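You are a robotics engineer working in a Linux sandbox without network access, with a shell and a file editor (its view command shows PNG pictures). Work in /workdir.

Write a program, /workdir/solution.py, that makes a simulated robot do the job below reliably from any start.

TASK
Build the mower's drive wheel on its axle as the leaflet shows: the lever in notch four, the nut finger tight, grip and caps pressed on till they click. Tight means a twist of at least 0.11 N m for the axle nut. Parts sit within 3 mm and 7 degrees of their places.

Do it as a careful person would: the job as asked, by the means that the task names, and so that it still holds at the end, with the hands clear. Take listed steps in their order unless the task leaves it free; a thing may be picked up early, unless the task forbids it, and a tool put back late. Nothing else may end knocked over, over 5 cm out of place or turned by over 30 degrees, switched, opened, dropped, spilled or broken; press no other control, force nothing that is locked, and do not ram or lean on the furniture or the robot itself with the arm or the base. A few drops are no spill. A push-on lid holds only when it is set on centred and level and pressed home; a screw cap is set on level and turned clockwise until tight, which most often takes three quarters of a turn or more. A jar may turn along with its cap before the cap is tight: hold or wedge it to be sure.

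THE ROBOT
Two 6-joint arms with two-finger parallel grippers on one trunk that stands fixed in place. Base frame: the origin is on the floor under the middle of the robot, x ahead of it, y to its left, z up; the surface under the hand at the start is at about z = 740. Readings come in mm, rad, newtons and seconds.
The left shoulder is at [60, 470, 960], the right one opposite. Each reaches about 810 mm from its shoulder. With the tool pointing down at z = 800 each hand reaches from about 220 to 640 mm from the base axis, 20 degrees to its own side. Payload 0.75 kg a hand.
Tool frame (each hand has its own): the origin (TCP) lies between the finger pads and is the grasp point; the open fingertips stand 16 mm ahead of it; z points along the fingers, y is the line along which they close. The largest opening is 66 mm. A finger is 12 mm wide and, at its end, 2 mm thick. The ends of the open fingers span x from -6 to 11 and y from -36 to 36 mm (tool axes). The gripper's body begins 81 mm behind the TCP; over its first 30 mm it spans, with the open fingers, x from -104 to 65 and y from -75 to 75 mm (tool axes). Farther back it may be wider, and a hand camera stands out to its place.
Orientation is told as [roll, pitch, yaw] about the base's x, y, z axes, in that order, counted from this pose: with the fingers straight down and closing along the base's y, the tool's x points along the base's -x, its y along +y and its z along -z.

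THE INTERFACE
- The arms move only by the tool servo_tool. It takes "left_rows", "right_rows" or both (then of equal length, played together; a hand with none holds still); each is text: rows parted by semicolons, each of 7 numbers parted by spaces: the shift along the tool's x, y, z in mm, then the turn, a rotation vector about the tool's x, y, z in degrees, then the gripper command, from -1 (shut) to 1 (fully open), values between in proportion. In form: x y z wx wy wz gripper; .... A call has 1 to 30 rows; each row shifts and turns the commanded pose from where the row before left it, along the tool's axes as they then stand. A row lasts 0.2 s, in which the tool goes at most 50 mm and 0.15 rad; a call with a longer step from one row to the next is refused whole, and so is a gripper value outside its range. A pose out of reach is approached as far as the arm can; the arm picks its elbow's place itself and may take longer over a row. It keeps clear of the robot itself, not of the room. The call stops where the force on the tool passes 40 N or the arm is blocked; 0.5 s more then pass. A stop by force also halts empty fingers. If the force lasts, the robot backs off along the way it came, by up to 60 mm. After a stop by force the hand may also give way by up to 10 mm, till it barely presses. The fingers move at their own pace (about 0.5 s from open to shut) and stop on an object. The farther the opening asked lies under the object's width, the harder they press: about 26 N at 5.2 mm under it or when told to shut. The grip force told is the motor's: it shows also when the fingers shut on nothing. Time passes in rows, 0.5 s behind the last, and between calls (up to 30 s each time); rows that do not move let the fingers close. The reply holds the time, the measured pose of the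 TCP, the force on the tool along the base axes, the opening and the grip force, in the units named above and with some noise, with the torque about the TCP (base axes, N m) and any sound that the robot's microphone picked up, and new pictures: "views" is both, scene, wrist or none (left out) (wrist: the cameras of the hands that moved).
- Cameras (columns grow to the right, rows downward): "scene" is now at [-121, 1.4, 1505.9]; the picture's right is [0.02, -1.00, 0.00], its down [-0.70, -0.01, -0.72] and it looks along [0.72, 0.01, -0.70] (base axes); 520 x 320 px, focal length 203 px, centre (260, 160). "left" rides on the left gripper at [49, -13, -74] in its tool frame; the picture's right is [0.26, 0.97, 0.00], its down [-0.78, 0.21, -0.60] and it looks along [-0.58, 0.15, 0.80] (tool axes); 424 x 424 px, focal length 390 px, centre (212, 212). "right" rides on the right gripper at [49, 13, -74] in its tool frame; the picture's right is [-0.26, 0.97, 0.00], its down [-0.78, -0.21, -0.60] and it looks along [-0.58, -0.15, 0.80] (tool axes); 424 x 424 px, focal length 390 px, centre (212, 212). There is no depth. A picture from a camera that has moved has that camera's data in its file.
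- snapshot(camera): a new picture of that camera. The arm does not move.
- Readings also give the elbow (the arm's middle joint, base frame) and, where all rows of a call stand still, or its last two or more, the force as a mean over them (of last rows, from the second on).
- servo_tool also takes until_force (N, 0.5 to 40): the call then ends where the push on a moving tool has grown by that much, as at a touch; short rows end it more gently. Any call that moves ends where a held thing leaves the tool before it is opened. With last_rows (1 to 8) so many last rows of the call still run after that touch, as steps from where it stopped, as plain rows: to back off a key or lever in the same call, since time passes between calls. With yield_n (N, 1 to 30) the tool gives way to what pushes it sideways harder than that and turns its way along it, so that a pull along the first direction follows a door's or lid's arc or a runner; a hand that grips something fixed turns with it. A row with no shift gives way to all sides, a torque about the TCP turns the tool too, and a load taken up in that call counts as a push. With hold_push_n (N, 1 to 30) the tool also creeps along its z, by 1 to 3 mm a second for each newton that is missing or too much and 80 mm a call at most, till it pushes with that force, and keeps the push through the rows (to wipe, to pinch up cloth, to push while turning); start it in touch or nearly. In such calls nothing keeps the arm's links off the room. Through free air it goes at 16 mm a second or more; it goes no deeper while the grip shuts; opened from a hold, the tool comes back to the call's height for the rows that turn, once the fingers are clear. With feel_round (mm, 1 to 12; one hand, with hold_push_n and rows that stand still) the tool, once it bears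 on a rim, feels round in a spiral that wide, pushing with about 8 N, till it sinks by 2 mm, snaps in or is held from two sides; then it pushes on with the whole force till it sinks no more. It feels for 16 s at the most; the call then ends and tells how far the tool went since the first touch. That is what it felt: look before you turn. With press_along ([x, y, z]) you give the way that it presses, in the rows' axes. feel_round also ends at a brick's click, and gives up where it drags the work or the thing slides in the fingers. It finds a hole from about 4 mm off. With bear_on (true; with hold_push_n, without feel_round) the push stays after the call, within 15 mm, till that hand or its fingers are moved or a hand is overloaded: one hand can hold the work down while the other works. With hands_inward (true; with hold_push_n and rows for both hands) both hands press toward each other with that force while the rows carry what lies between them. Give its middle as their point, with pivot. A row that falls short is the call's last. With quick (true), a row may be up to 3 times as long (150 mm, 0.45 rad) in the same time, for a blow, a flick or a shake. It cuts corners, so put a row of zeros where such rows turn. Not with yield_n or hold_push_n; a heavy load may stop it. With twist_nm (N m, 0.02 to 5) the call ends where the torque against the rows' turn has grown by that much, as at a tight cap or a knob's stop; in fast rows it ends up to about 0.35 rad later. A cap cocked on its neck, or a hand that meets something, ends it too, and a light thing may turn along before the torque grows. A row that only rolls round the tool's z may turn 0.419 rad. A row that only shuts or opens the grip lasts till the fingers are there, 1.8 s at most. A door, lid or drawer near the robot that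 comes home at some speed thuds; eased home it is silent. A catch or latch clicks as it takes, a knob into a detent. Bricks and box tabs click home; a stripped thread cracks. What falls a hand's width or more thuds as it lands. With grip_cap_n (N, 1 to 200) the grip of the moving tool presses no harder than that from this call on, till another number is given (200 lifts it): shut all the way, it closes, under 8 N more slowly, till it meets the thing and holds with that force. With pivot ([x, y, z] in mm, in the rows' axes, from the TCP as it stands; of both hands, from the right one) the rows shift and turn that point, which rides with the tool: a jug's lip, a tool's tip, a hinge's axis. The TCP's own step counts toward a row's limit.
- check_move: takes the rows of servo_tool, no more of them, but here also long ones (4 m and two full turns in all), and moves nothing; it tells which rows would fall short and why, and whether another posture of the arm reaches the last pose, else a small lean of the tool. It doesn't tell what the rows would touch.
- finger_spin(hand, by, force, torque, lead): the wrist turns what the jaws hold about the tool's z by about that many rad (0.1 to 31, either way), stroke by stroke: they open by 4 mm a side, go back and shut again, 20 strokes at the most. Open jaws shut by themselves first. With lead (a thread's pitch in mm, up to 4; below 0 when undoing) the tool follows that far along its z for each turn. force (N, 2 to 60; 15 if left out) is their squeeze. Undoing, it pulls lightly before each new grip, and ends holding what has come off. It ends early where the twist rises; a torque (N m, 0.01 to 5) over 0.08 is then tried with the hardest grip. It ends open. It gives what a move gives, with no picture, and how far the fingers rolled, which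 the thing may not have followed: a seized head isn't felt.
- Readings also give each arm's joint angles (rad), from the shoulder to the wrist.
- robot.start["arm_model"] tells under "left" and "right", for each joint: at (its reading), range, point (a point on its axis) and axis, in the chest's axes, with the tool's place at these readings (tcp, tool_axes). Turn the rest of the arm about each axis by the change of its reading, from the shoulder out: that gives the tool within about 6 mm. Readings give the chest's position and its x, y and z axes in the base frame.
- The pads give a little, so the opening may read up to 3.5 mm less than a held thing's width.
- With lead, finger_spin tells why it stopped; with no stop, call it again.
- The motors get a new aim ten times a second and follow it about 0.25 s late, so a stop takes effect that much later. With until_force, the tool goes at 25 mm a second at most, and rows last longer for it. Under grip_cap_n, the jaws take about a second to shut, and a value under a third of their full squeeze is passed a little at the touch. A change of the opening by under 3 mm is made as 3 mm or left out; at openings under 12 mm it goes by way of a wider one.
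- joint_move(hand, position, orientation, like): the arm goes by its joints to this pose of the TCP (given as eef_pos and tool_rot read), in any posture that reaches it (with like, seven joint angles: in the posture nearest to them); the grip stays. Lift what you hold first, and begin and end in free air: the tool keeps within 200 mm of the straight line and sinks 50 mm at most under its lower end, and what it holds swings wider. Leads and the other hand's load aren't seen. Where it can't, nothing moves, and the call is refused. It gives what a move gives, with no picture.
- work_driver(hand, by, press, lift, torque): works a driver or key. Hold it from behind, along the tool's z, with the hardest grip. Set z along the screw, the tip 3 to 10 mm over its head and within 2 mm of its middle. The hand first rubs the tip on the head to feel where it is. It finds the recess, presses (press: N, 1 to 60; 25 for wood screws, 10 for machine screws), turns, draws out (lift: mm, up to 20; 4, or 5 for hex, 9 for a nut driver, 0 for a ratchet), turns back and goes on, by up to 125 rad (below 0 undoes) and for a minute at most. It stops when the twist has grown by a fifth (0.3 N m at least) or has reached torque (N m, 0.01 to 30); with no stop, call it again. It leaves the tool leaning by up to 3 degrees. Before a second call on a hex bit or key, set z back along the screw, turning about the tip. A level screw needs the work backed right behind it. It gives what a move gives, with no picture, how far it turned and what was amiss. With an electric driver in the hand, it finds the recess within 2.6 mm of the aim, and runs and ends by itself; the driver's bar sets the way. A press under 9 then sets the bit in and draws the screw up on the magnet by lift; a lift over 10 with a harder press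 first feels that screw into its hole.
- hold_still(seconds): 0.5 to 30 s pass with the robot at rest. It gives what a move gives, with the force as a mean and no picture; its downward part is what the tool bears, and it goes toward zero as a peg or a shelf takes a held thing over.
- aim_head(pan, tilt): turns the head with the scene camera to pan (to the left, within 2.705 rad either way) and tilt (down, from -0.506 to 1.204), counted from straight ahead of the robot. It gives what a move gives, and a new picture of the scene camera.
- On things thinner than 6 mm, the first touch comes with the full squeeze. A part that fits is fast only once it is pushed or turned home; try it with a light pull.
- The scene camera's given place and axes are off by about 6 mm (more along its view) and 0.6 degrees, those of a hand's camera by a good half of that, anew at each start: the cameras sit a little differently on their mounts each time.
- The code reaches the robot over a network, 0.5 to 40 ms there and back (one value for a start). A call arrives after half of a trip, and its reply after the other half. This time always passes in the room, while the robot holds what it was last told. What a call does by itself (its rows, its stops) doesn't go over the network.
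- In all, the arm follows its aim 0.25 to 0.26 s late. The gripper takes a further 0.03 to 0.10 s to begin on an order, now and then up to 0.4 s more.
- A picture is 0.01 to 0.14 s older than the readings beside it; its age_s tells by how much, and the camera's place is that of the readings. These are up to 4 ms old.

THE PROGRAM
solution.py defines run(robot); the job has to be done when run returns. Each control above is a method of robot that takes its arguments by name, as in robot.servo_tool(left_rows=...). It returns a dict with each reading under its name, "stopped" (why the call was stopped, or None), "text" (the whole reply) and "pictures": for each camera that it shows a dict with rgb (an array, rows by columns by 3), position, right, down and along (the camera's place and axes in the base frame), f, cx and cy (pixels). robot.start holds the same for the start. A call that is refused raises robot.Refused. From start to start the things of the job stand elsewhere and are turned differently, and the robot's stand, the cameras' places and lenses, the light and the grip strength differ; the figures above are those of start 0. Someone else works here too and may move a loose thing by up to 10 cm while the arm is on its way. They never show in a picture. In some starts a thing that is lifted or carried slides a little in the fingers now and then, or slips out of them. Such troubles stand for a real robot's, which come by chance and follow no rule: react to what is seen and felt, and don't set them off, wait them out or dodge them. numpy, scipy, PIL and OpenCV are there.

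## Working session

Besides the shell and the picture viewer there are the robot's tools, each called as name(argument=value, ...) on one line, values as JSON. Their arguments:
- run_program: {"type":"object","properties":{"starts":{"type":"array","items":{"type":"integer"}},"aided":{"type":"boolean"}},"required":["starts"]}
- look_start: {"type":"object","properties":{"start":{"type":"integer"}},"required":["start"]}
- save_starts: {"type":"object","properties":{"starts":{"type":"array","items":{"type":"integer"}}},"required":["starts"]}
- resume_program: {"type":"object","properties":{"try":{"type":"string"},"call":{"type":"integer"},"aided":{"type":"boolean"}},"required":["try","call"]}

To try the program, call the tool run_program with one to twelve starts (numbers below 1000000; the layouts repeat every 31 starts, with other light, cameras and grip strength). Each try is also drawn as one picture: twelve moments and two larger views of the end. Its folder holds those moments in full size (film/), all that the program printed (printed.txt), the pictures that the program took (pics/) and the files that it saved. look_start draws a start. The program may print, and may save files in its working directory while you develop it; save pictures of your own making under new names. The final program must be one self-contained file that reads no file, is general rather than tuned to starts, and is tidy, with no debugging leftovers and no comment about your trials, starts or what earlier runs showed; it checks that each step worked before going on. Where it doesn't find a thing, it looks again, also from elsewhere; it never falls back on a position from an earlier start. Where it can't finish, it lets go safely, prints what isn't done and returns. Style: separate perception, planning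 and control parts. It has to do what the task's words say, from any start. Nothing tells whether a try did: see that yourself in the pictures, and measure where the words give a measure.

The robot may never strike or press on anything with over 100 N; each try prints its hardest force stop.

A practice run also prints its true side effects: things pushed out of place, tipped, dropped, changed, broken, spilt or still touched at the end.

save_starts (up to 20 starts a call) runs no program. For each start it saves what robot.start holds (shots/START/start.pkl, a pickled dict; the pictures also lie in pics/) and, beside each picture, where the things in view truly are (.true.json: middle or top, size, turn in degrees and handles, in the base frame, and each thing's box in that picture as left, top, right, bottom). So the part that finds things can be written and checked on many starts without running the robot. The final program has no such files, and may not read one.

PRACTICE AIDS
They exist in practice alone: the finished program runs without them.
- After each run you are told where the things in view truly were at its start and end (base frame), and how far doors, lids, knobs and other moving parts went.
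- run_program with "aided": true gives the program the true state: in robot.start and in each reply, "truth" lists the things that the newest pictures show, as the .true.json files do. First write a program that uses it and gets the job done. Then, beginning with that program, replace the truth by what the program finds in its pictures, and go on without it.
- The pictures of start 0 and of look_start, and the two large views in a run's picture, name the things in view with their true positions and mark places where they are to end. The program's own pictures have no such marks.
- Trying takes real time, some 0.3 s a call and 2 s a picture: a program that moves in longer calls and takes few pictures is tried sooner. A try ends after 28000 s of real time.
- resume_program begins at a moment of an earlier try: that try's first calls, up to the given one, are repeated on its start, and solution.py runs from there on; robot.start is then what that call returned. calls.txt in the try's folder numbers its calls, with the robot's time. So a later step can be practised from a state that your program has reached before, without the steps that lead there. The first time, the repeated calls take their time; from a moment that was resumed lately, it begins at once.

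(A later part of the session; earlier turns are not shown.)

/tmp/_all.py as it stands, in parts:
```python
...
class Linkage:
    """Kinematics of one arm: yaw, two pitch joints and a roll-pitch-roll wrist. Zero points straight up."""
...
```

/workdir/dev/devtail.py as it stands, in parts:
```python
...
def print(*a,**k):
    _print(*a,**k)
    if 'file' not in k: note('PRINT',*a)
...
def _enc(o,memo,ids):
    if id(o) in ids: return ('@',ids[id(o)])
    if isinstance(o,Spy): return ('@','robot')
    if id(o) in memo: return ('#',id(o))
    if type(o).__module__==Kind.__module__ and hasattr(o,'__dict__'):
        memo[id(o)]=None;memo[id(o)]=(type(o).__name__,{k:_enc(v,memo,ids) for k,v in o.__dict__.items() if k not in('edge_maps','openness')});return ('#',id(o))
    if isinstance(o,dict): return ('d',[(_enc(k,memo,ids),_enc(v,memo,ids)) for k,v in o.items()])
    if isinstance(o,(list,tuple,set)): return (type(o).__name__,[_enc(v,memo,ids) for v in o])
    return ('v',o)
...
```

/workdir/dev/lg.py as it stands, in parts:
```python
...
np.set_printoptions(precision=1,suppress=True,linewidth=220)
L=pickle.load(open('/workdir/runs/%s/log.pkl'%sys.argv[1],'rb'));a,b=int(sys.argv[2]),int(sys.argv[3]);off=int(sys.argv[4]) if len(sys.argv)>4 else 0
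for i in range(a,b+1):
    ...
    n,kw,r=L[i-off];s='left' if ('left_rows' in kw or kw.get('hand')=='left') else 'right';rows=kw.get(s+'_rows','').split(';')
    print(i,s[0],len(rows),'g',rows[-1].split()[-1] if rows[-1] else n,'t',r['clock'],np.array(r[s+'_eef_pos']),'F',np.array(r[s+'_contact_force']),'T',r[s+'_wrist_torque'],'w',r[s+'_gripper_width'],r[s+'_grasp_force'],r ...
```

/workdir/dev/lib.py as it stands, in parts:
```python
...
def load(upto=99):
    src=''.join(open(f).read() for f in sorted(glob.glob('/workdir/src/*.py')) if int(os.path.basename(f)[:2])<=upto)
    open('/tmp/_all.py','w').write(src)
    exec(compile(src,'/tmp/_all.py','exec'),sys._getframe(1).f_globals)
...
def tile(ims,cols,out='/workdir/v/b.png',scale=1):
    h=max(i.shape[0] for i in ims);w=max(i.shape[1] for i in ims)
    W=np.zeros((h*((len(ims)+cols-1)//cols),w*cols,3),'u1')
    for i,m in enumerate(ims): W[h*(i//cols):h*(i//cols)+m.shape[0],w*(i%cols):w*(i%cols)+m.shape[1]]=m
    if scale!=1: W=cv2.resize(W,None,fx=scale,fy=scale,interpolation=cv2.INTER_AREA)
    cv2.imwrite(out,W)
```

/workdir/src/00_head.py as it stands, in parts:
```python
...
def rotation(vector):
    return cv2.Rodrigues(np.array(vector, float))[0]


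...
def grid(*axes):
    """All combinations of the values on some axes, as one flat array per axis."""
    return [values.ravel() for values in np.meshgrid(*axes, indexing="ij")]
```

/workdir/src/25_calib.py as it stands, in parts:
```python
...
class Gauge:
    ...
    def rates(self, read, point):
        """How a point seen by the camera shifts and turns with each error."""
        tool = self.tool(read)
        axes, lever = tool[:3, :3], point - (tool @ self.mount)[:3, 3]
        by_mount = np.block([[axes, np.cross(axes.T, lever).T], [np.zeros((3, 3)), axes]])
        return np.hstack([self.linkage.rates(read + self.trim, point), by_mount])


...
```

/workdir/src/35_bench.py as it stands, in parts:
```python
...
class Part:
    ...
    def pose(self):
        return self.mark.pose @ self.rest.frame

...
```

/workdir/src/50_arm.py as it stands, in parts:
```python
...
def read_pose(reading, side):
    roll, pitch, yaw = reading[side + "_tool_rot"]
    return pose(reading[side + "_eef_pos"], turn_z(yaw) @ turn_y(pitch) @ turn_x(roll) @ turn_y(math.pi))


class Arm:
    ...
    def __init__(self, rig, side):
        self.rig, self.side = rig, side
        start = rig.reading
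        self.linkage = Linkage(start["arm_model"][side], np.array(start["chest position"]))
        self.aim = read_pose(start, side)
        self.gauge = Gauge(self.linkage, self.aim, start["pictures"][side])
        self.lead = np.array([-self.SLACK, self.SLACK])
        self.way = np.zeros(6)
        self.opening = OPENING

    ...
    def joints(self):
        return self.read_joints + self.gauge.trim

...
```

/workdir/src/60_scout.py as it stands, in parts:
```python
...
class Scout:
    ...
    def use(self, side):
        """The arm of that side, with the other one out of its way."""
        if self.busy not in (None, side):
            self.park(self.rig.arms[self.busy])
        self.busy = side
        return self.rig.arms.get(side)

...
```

```bash
cd /workdir; grep -v "line up\|  hunt\|fixture [lr]" runs/013_start3/notes.txt | cut -c1-220 | head -60; cat > dev/sh.py <<'EOF'
import cv2,numpy as np,glob,sys
a,b=int(sys.argv[2]),int(sys.argv[3]);c=int(sys.argv[4]) if len(sys.argv)>4 else 4;s=int(sys.argv[5]) if len(sys.argv)>5 else 400
fs=[f for f in sorted(glob.glob('/workdir/runs/%s/show/*.jpg'%sys.argv[1])) if a<=int(f.split('/')[-1][:4])<=b]
ims=[cv2.resize(cv2.imread(f),(s,s),interpolation=cv2.INTER_AREA) for f in fs]
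ims+=[ims[0]*0]*(-len(ims)%c)
cv2.imwrite('/workdir/v/b.png',np.vstack([np.hstack(ims[i:i+c]) for i in range(0,len(ims),c)]))
EOF
python3 dev/sh.py 013_start3 0 70 4 400
```

```text
  27 resume left [-0.1 -0.3  0. ]
  27 resume right [ 0.   0.1 -0.2]
  27 CHECKPOINT height lever
  27 height lever right cost 0.3 lean -0.0 via None
  32     pick 25 [ 2.1  1.9 26.1]
  33     pick 4 [1.  0.9 5.1]
  35   shut height lever 26.9 off [-0.1  0.1 -0.3 -0.  -0.2 -0.1]
  37   held 0.74 272 26.9 [-1.2  0.3  0.7 -0.3 -0.9 -0.1]
  39   held 0.72 273 26.9 [ 0.2 -0.  -0.3  0.  -0.1 -0. ]
  39   fixture 0.83 359 [-0.3 -0.  -0.  -0.1 -0.   0.1]
  46  h 71.19999999999999 [ 0.3 -0.6 70.1 -0.3  0.1 -0.2] [-0.47, -0.55, 0.34]
  46   held 0.75 271 26.9 [ 0.1  0.1 -0.1 -0.4 -0.1  0. ]
  46    TRUTH {'name': 'height lever', 'centre': [432.0, -228.0, 841.0], 'yaw': -106.0, 'tilt': 1, 'foot_top_z': [827.0, 855.0]}
  47  h 65.19999999999999 [ 1.5 -0.6 66.2 -0.3 -0.2 -0.5] [-0.3, 0.68, 1.35]
  47   held 0.73 273 26.9 [-0.  -0.   0.  -0.2 -0.1  0.1]
  47    TRUTH {'name': 'height lever', 'centre': [433.0, -228.0, 837.0], 'yaw': -107.0, 'tilt': 1, 'foot_top_z': [823.0, 851.0]}
  48  h 59.19999999999999 [ 2.2 -0.  62.7 -0.  -0.2  0. ] [0.58, -0.72, 9.94]
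  48   held 0.7 273 26.9 [ 0.   0.  -0.  -0.1 -0.2 -0. ]
  48    TRUTH {'name': 'height lever', 'centre': [434.0, -227.0, 833.0], 'yaw': -106.0, 'tilt': 1, 'foot_top_z': [820.0, 847.0]}
  49  h 53.19999999999999 [ 2.6  0.8 61.1  0.5 -0.6 -1. ] [-3.08, -2.62, 16.19]
  49   held 0.71 278 26.9 [ 0.5  0.  -1.3 -0.8  0.3 -0.5]
  49    TRUTH {'name': 'height lever', 'centre': [434.0, -227.0, 833.0], 'yaw': -107.0, 'tilt': 0, 'foot_top_z': [820.0, 846.0]}
  50  h 47.19999999999999 [ 2.9  1.5 59.6  0.1 -1.  -0.5] [-6.42, -3.32, 15.46]
  50   held 0.68 283 26.9 [ 1.1  0.  -2.8 -0.7 -0.1 -0.4]
  50    TRUTH {'name': 'height lever', 'centre': [434.0, -227.0, 833.0], 'yaw': -106.0, 'tilt': 0, 'foot_top_z': [820.0, 846.0]}
  51  h 41.19999999999999 [ 1.7  2.1 46.2 -0.1 -0.8 -0.3] [-1.5, 1.71, 8.74]
  51   held 0.56 281 24.6 [ -3.   -3.6  -2.2   9.7 -10.3  -2.5]
  51    TRUTH {'name': 'height lever', 'centre': [438.0, -229.0, 815.0], 'yaw': -102.0, 'tilt': 14, 'foot_top_z': [785.0, 844.0]}
  52  h 35.19999999999999 [ 3.4  2.4 45.4  0.7 -1.1 -0.2] [-4.07, -2.32, 8.56]
  52   held 0.53 288 24.2 [ 1.8 -0.  -2.8  0.9  1.  -1.4]
  52    TRUTH {'name': 'height lever', 'centre': [438.0, -229.0, 821.0], 'yaw': -103.0, 'tilt': 13, 'foot_top_z': [798.0, 844.0]}
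  53  h 29.19999999999999 [ 2.6  1.4 33.7  0.3 -0.9 -0.4] [1.35, 2.48, 7.04]
  53   held 0.44 310 23.4 [ 2.2  1.6 -4.5  1.9  4.1 -1.8]
  53    TRUTH {'name': 'height lever', 'centre': [435.0, -228.0, 810.0], 'yaw': -104.0, 'tilt': 6, 'foot_top_z': [790.0, 831.0]}
  54  h 23.19999999999999 [ 1.1  1.2 27.7  0.2 -0.   0.4] [0.02, 1.9, 7.01]
  54   held 0.61 328 23.4 [ 1.4  1.  -6.  -0.4 -5.4 -1.7]
  54    TRUTH {'name': 'height lever', 'centre': [434.0, -228.0, 799.0], 'yaw': -105.0, 'tilt': 6, 'foot_top_z': [778.0, 821.0]}
  55  h 17.19999999999999 [ 0.6  0.5 21.2 -0.5 -0.2 -0.4] [-7.65, -3.98, 4.64]
  55   held 0.6 327 23.4 [ 0.1  0.1 -0.3 -0.1 -0.7 -0.4]
  55    TRUTH {'name': 'height lever', 'centre': [432.0, -227.0, 793.0], 'yaw': -106.0, 'tilt': 3, 'foot_top_z': [779.0, 808.0]}
  56  h 11.199999999999989 [ 0.9  0.7 21.3 -0.2 -0.  -0.1] [-18.28, -12.42, 16.57]
  56   held 0.61 327 23.4 [ 0.1  0.1  0.  -0.3 -1.5  0.1]
  56    TRUTH {'name': 'height lever', 'centre': [432.0, -227.0, 792.0], 'yaw': -106.0, 'tilt': 3, 'foot_top_z': [777.0, 807.0]}
  57  h 5.199999999999989 [ 1.4  0.9 21.1 -0.2 -0.6 -0.4] [-19.49, -12.99, 22.19]
  57 PRINT the height lever is not in the fingers, which stand at 23 mm
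 108 PRINT Traceback (most recent call last):
  File "solution.py", line 1981, in run
    try: _run(Spy(robot))
         ~~~~^^^^^^^^^^^^
  File "solution.py", line 1949, in run
    build(scout, step)
    ~~~~~^^^^^^^^^^^^^
  File "solution.py", line 1924, in build
    raise Trouble(f"no way to take the {step.kind.name}")
<run_path>.Trouble: no way to take the height lever
```

View /workdir/v/b.png

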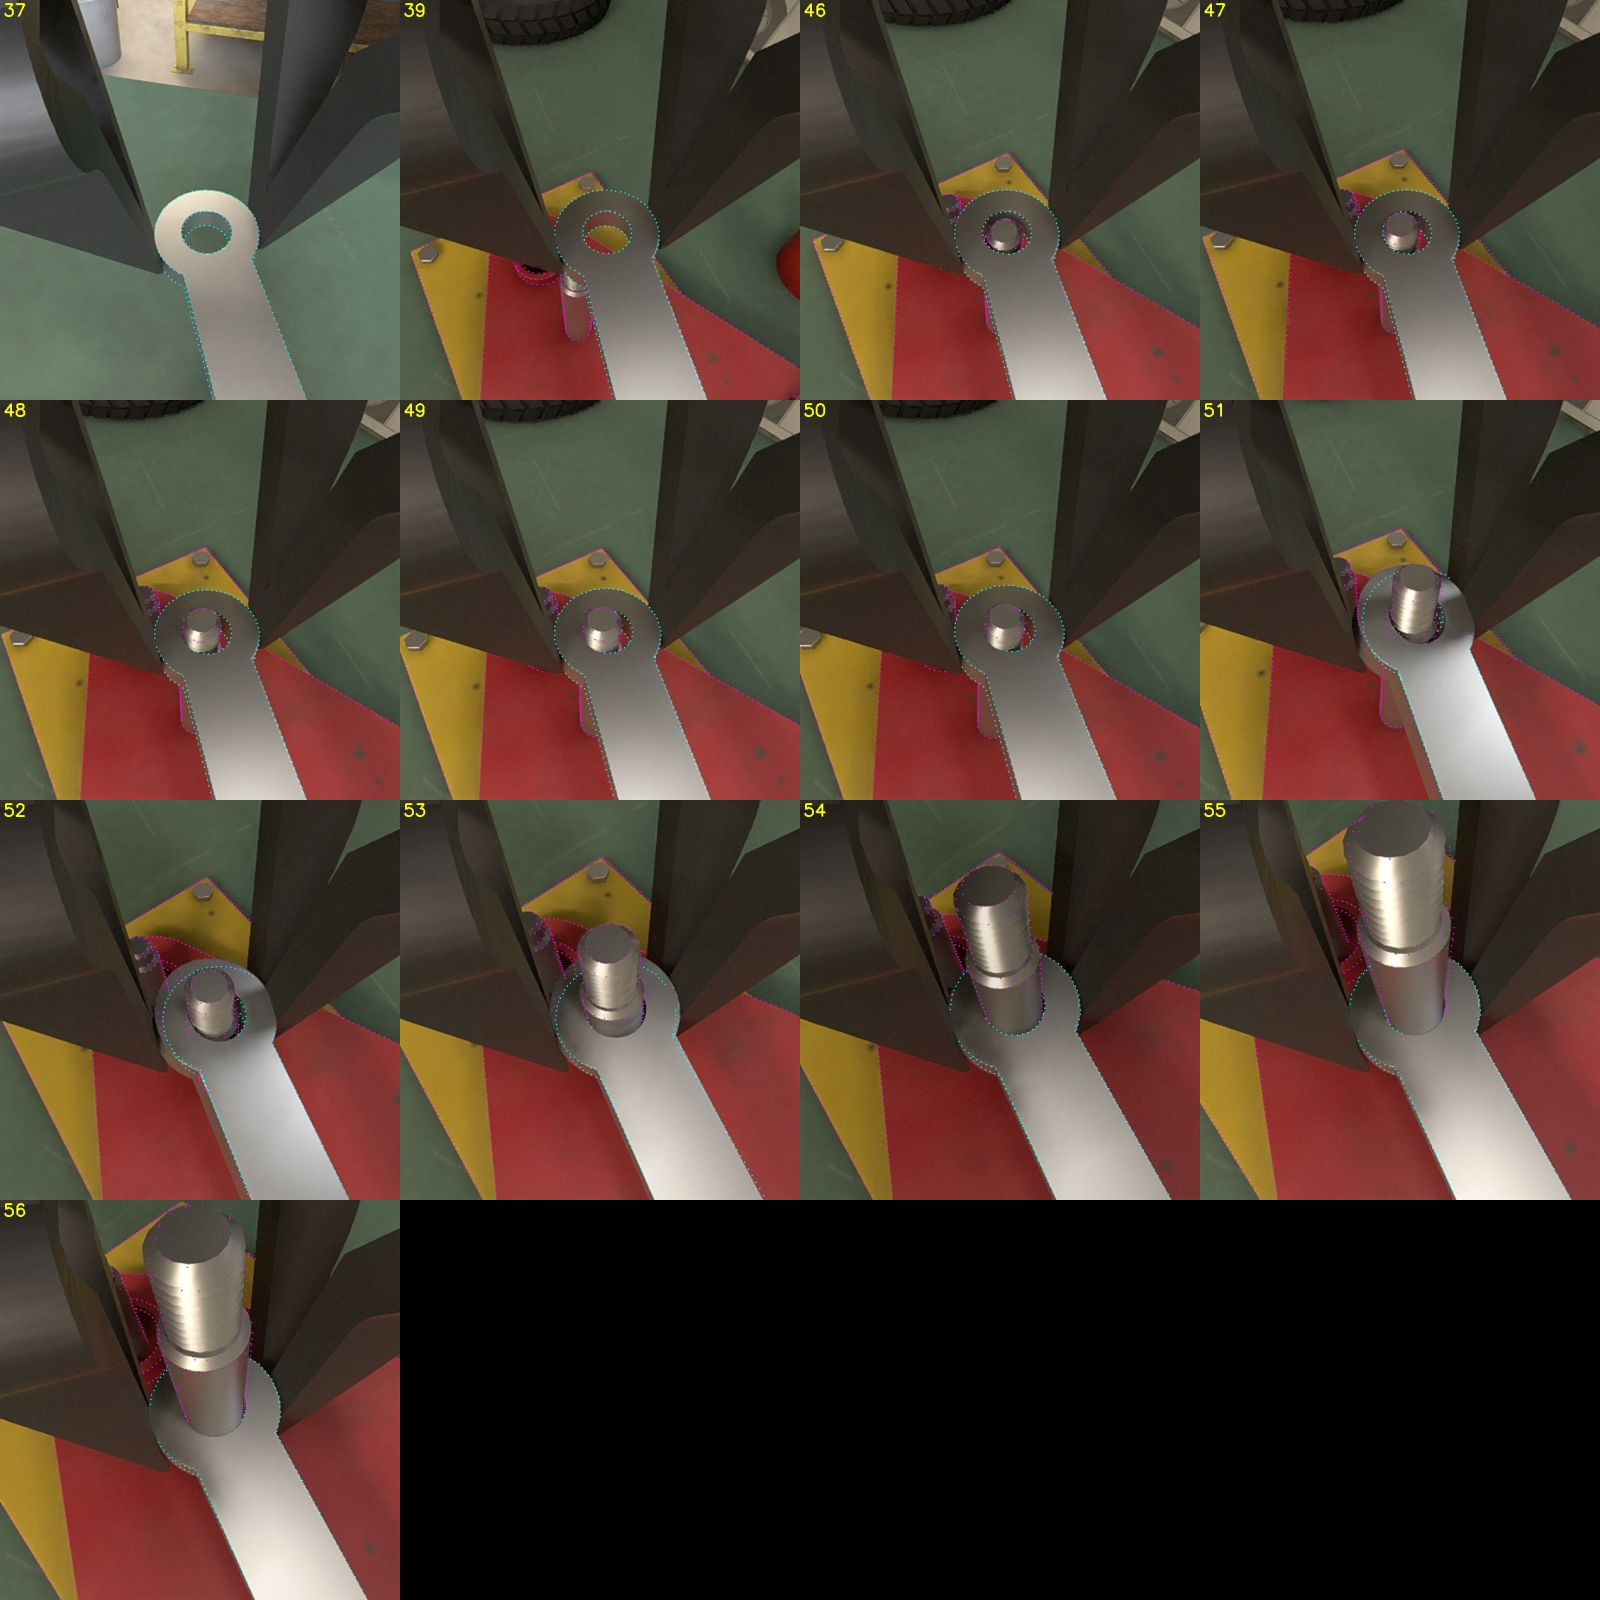

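```bash
cd /workdir; cat dev/lib.py | head -30; cat > dev/stiff.py <<'EOF'
import sys,pickle;sys.path.insert(0,'/workdir/dev')
import numpy as np,glob
g={'__name__':'sol'};import types
m=types.ModuleType('sol');sys.modules['sol']=m
exec(compile(''.join(open(f).read() for f in sorted(glob.glob('/workdir/src/*.py'))),'sol','exec'),m.__dict__)
globals().update({k:v for k,v in m.__dict__.items() if not k.startswith('__')})
import matplotlib;matplotlib.use('Agg');import matplotlib.pyplot as plt
fig,ax=plt.subplots(2,3,figsize=(15,9));ax=ax.ravel()
for run in sys.argv[1:]:
    L=pickle.load(open('/workdir/runs/%s/log.pkl'%run,'rb'));st=L[0][2];side='right'
    lk=Linkage(st['arm_model'][side],np.array(st['chest position']));aim=read_pose(st,side);D=[]
    for n,kw,r in L[1:]:
        if side+'_rows' not in kw: continue
        for row in kw[side+'_rows'].split(';'):
            v=np.array(row.split(),float);aim=aim@pose(v[:3],rotation(np.radians(v[3:6])))
        if r['stopped']: aim=read_pose(r,side);continue
        q=lk.joints(read_pose(r,side));e=lk.joints(aim)-q
        tau=-lk.rates(q).T@np.r_[r[side+'_contact_force'],1000*np.array(r[side+'_wrist_torque'])]/1000
        D.append(np.r_[e*1000,tau])
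    D=np.array(D)
    for j in range(6):
        ax[j].plot(D[:,j],D[:,6+j],'.');print(run,j,np.polyfit(D[:,j]/1000,D[:,6+j],1).round(2))
for a in ax:a.grid()
plt.savefig('/workdir/v/b.png')
EOF
python3 dev/stiff.py 012_start3 011_start0 011_start3
```

```text
import glob,pickle,json,sys,os,time
def load(upto=99):
    src=''.join(open(f).read() for f in sorted(glob.glob('/workdir/src/*.py')) if int(os.path.basename(f)[:2])<=upto)
    open('/tmp/_all.py','w').write(src)
    exec(compile(src,'/tmp/_all.py','exec'),sys._getframe(1).f_globals)
import numpy as np,cv2
np.set_printoptions(precision=2,suppress=True,linewidth=200)
def pic(path):
    c=json.load(open(path[:-4]+'.json'));c['rgb']=cv2.imread(path)[...,::-1].copy();return c
def draw(view,sets,k=2,box=None,gam=0.75):
    im=(255*(view.rgb[...,::-1]/255.)**gam).astype('u1')
    x0,y0,x1,y1=[int(v) for v in (box if box is not None else (0,0,im.shape[1],im.shape[0]))]
    pad=400;im=cv2.copyMakeBorder(im,pad,pad,pad,pad,cv2.BORDER_CONSTANT)
    im=cv2.resize(im[y0+pad:y1+pad,x0+pad:x1+pad],None,fx=k,fy=k,interpolation=cv2.INTER_CUBIC)
    cols=[(255,255,0),(255,0,255),(0,255,0),(0,128,255)]
    for i,P in enumerate(sets):
        if len(P)==0: continue
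        for u,v in (view.project(P)-[x0,y0])*k:
            if 0<=u<im.shape[1]-1 and 0<=v<im.shape[0]-1:
                im[int(v-.5):int(v-.5)+2,int(u-.5):int(u-.5)+2]=cols[i%4]
    return im
def tile(ims,cols,out='/workdir/v/b.png',scale=1):
    h=max(i.shape[0] for i in ims);w=max(i.shape[1] for i in ims)
    W=np.zeros((h*((len(ims)+cols-1)//cols),w*cols,3),'u1')
    for i,m in enumerate(ims): W[h*(i//cols):h*(i//cols)+m.shape[0],w*(i%cols):w*(i%cols)+m.shape[1]]=m
    if scale!=1: W=cv2.resize(W,None,fx=scale,fy=scale,interpolation=cv2.INTER_AREA)
    cv2.imwrite(out,W)Traceback (most recent call last):
  File "/workdir/dev/stiff.py", line 7, in <module>
    import matplotlib;matplotlib.use('Agg');import matplotlib.pyplot as plt
    ^^^^^^^^^^^^^^^^^
ModuleNotFoundError: No module named 'matplotlib'
```

```bash
cd /workdir; cat >> dev/lib.py <<'EOF'

def scatter(sets,title='',w=500,h=420):
    im=np.full((h,w,3),255,'u1');P=np.vstack(sets);lo,hi=P.min(0),P.max(0);lo,hi=lo-(hi-lo)*.05,hi+(hi-lo)*.05
    f=lambda p:(int((p[0]-lo[0])/(hi[0]-lo[0])*w),int(h-(p[1]-lo[1])/(hi[1]-lo[1])*h))
    for k in (0,1):
        st=10**np.floor(np.log10((hi[k]-lo[k])/3));st*=5 if (hi[k]-lo[k])/st>20 else 2 if (hi[k]-lo[k])/st>10 else 1
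        for v in np.arange(np.ceil(lo[k]/st),hi[k]/st)*st:
            a,b=lo.copy(),hi.copy();a[k]=b[k]=v;cv2.line(im,f(a),f(b),(120,)*3 if abs(v)<1e-9 else (220,)*3,1);x,y=f(a);cv2.putText(im,'%g'%round(v,6),(x+2,y-3),0,.4,(0,0,0),1)
    for S,c in zip(sets,[(200,0,0),(0,0,220),(0,150,0),(0,150,200),(150,0,150)]*3):
        for p in S: cv2.circle(im,f(p),2,c,-1)
    cv2.putText(im,title,(40,18),0,.6,(0,0,0),1);return im
EOF
cat > dev/stiff.py <<'EOF'
import sys;sys.path.insert(0,'/workdir/dev')
from lib import *
load()
sets=[[] for _ in range(6)]
for run in sys.argv[1:]:
    L=pickle.load(open('/workdir/runs/%s/log.pkl'%run,'rb'));st=L[0][2];side='right'
    lk=Linkage(st['arm_model'][side],np.array(st['chest position']));aim=read_pose(st,side);D=[]
    for n,kw,r in L[1:]:
        if side+'_rows' not in kw: continue
        for row in kw[side+'_rows'].split(';'):
            v=np.array(row.split(),float);aim=aim@pose(v[:3],rotation(np.radians(v[3:6])))
        if r['stopped']: aim=read_pose(r,side);continue
        q=lk.joints(read_pose(r,side));e=lk.joints(aim)-q
        tau=-lk.rates(q).T@np.r_[r[side+'_contact_force'],1000*np.array(r[side+'_wrist_torque'])]/1000
        D.append(np.r_[e*1000,tau])
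    D=np.array(D)
    for j in range(6):
        sets[j].append(D[:,[j,6+j]]);print(run,j,np.polyfit(D[:,j]/1000,D[:,6+j],1).round(2))
tile([scatter(s,'j%d'%j) for j,s in enumerate(sets)],3)
EOF
python3 dev/stiff.py 012_start3 011_start0 011_start3
```

```text
012_start3 0 [29.53  0.07]
012_start3 1 [93.82  1.14]
012_start3 2 [76.1  -0.07]
012_start3 3 [ 1.5  -0.03]
012_start3 4 [58.13 -0.24]
012_start3 5 [1.03 0.02]
011_start0 0 [0.18 0.04]
011_start0 1 [104.17   0.47]
011_start0 2 [227.57   0.03]
011_start0 3 [7.09 0.08]
011_start0 4 [-11.36  -0.01]
011_start0 5 [-0.28  0.  ]
011_start3 0 [32.85 -0.16]
011_start3 1 [107.59   0.98]
011_start3 2 [164.55  -0.66]
011_start3 3 [ 0.24 -0.05]
011_start3 4 [42.27  0.11]
011_start3 5 [ 2.46 -0.01]
```

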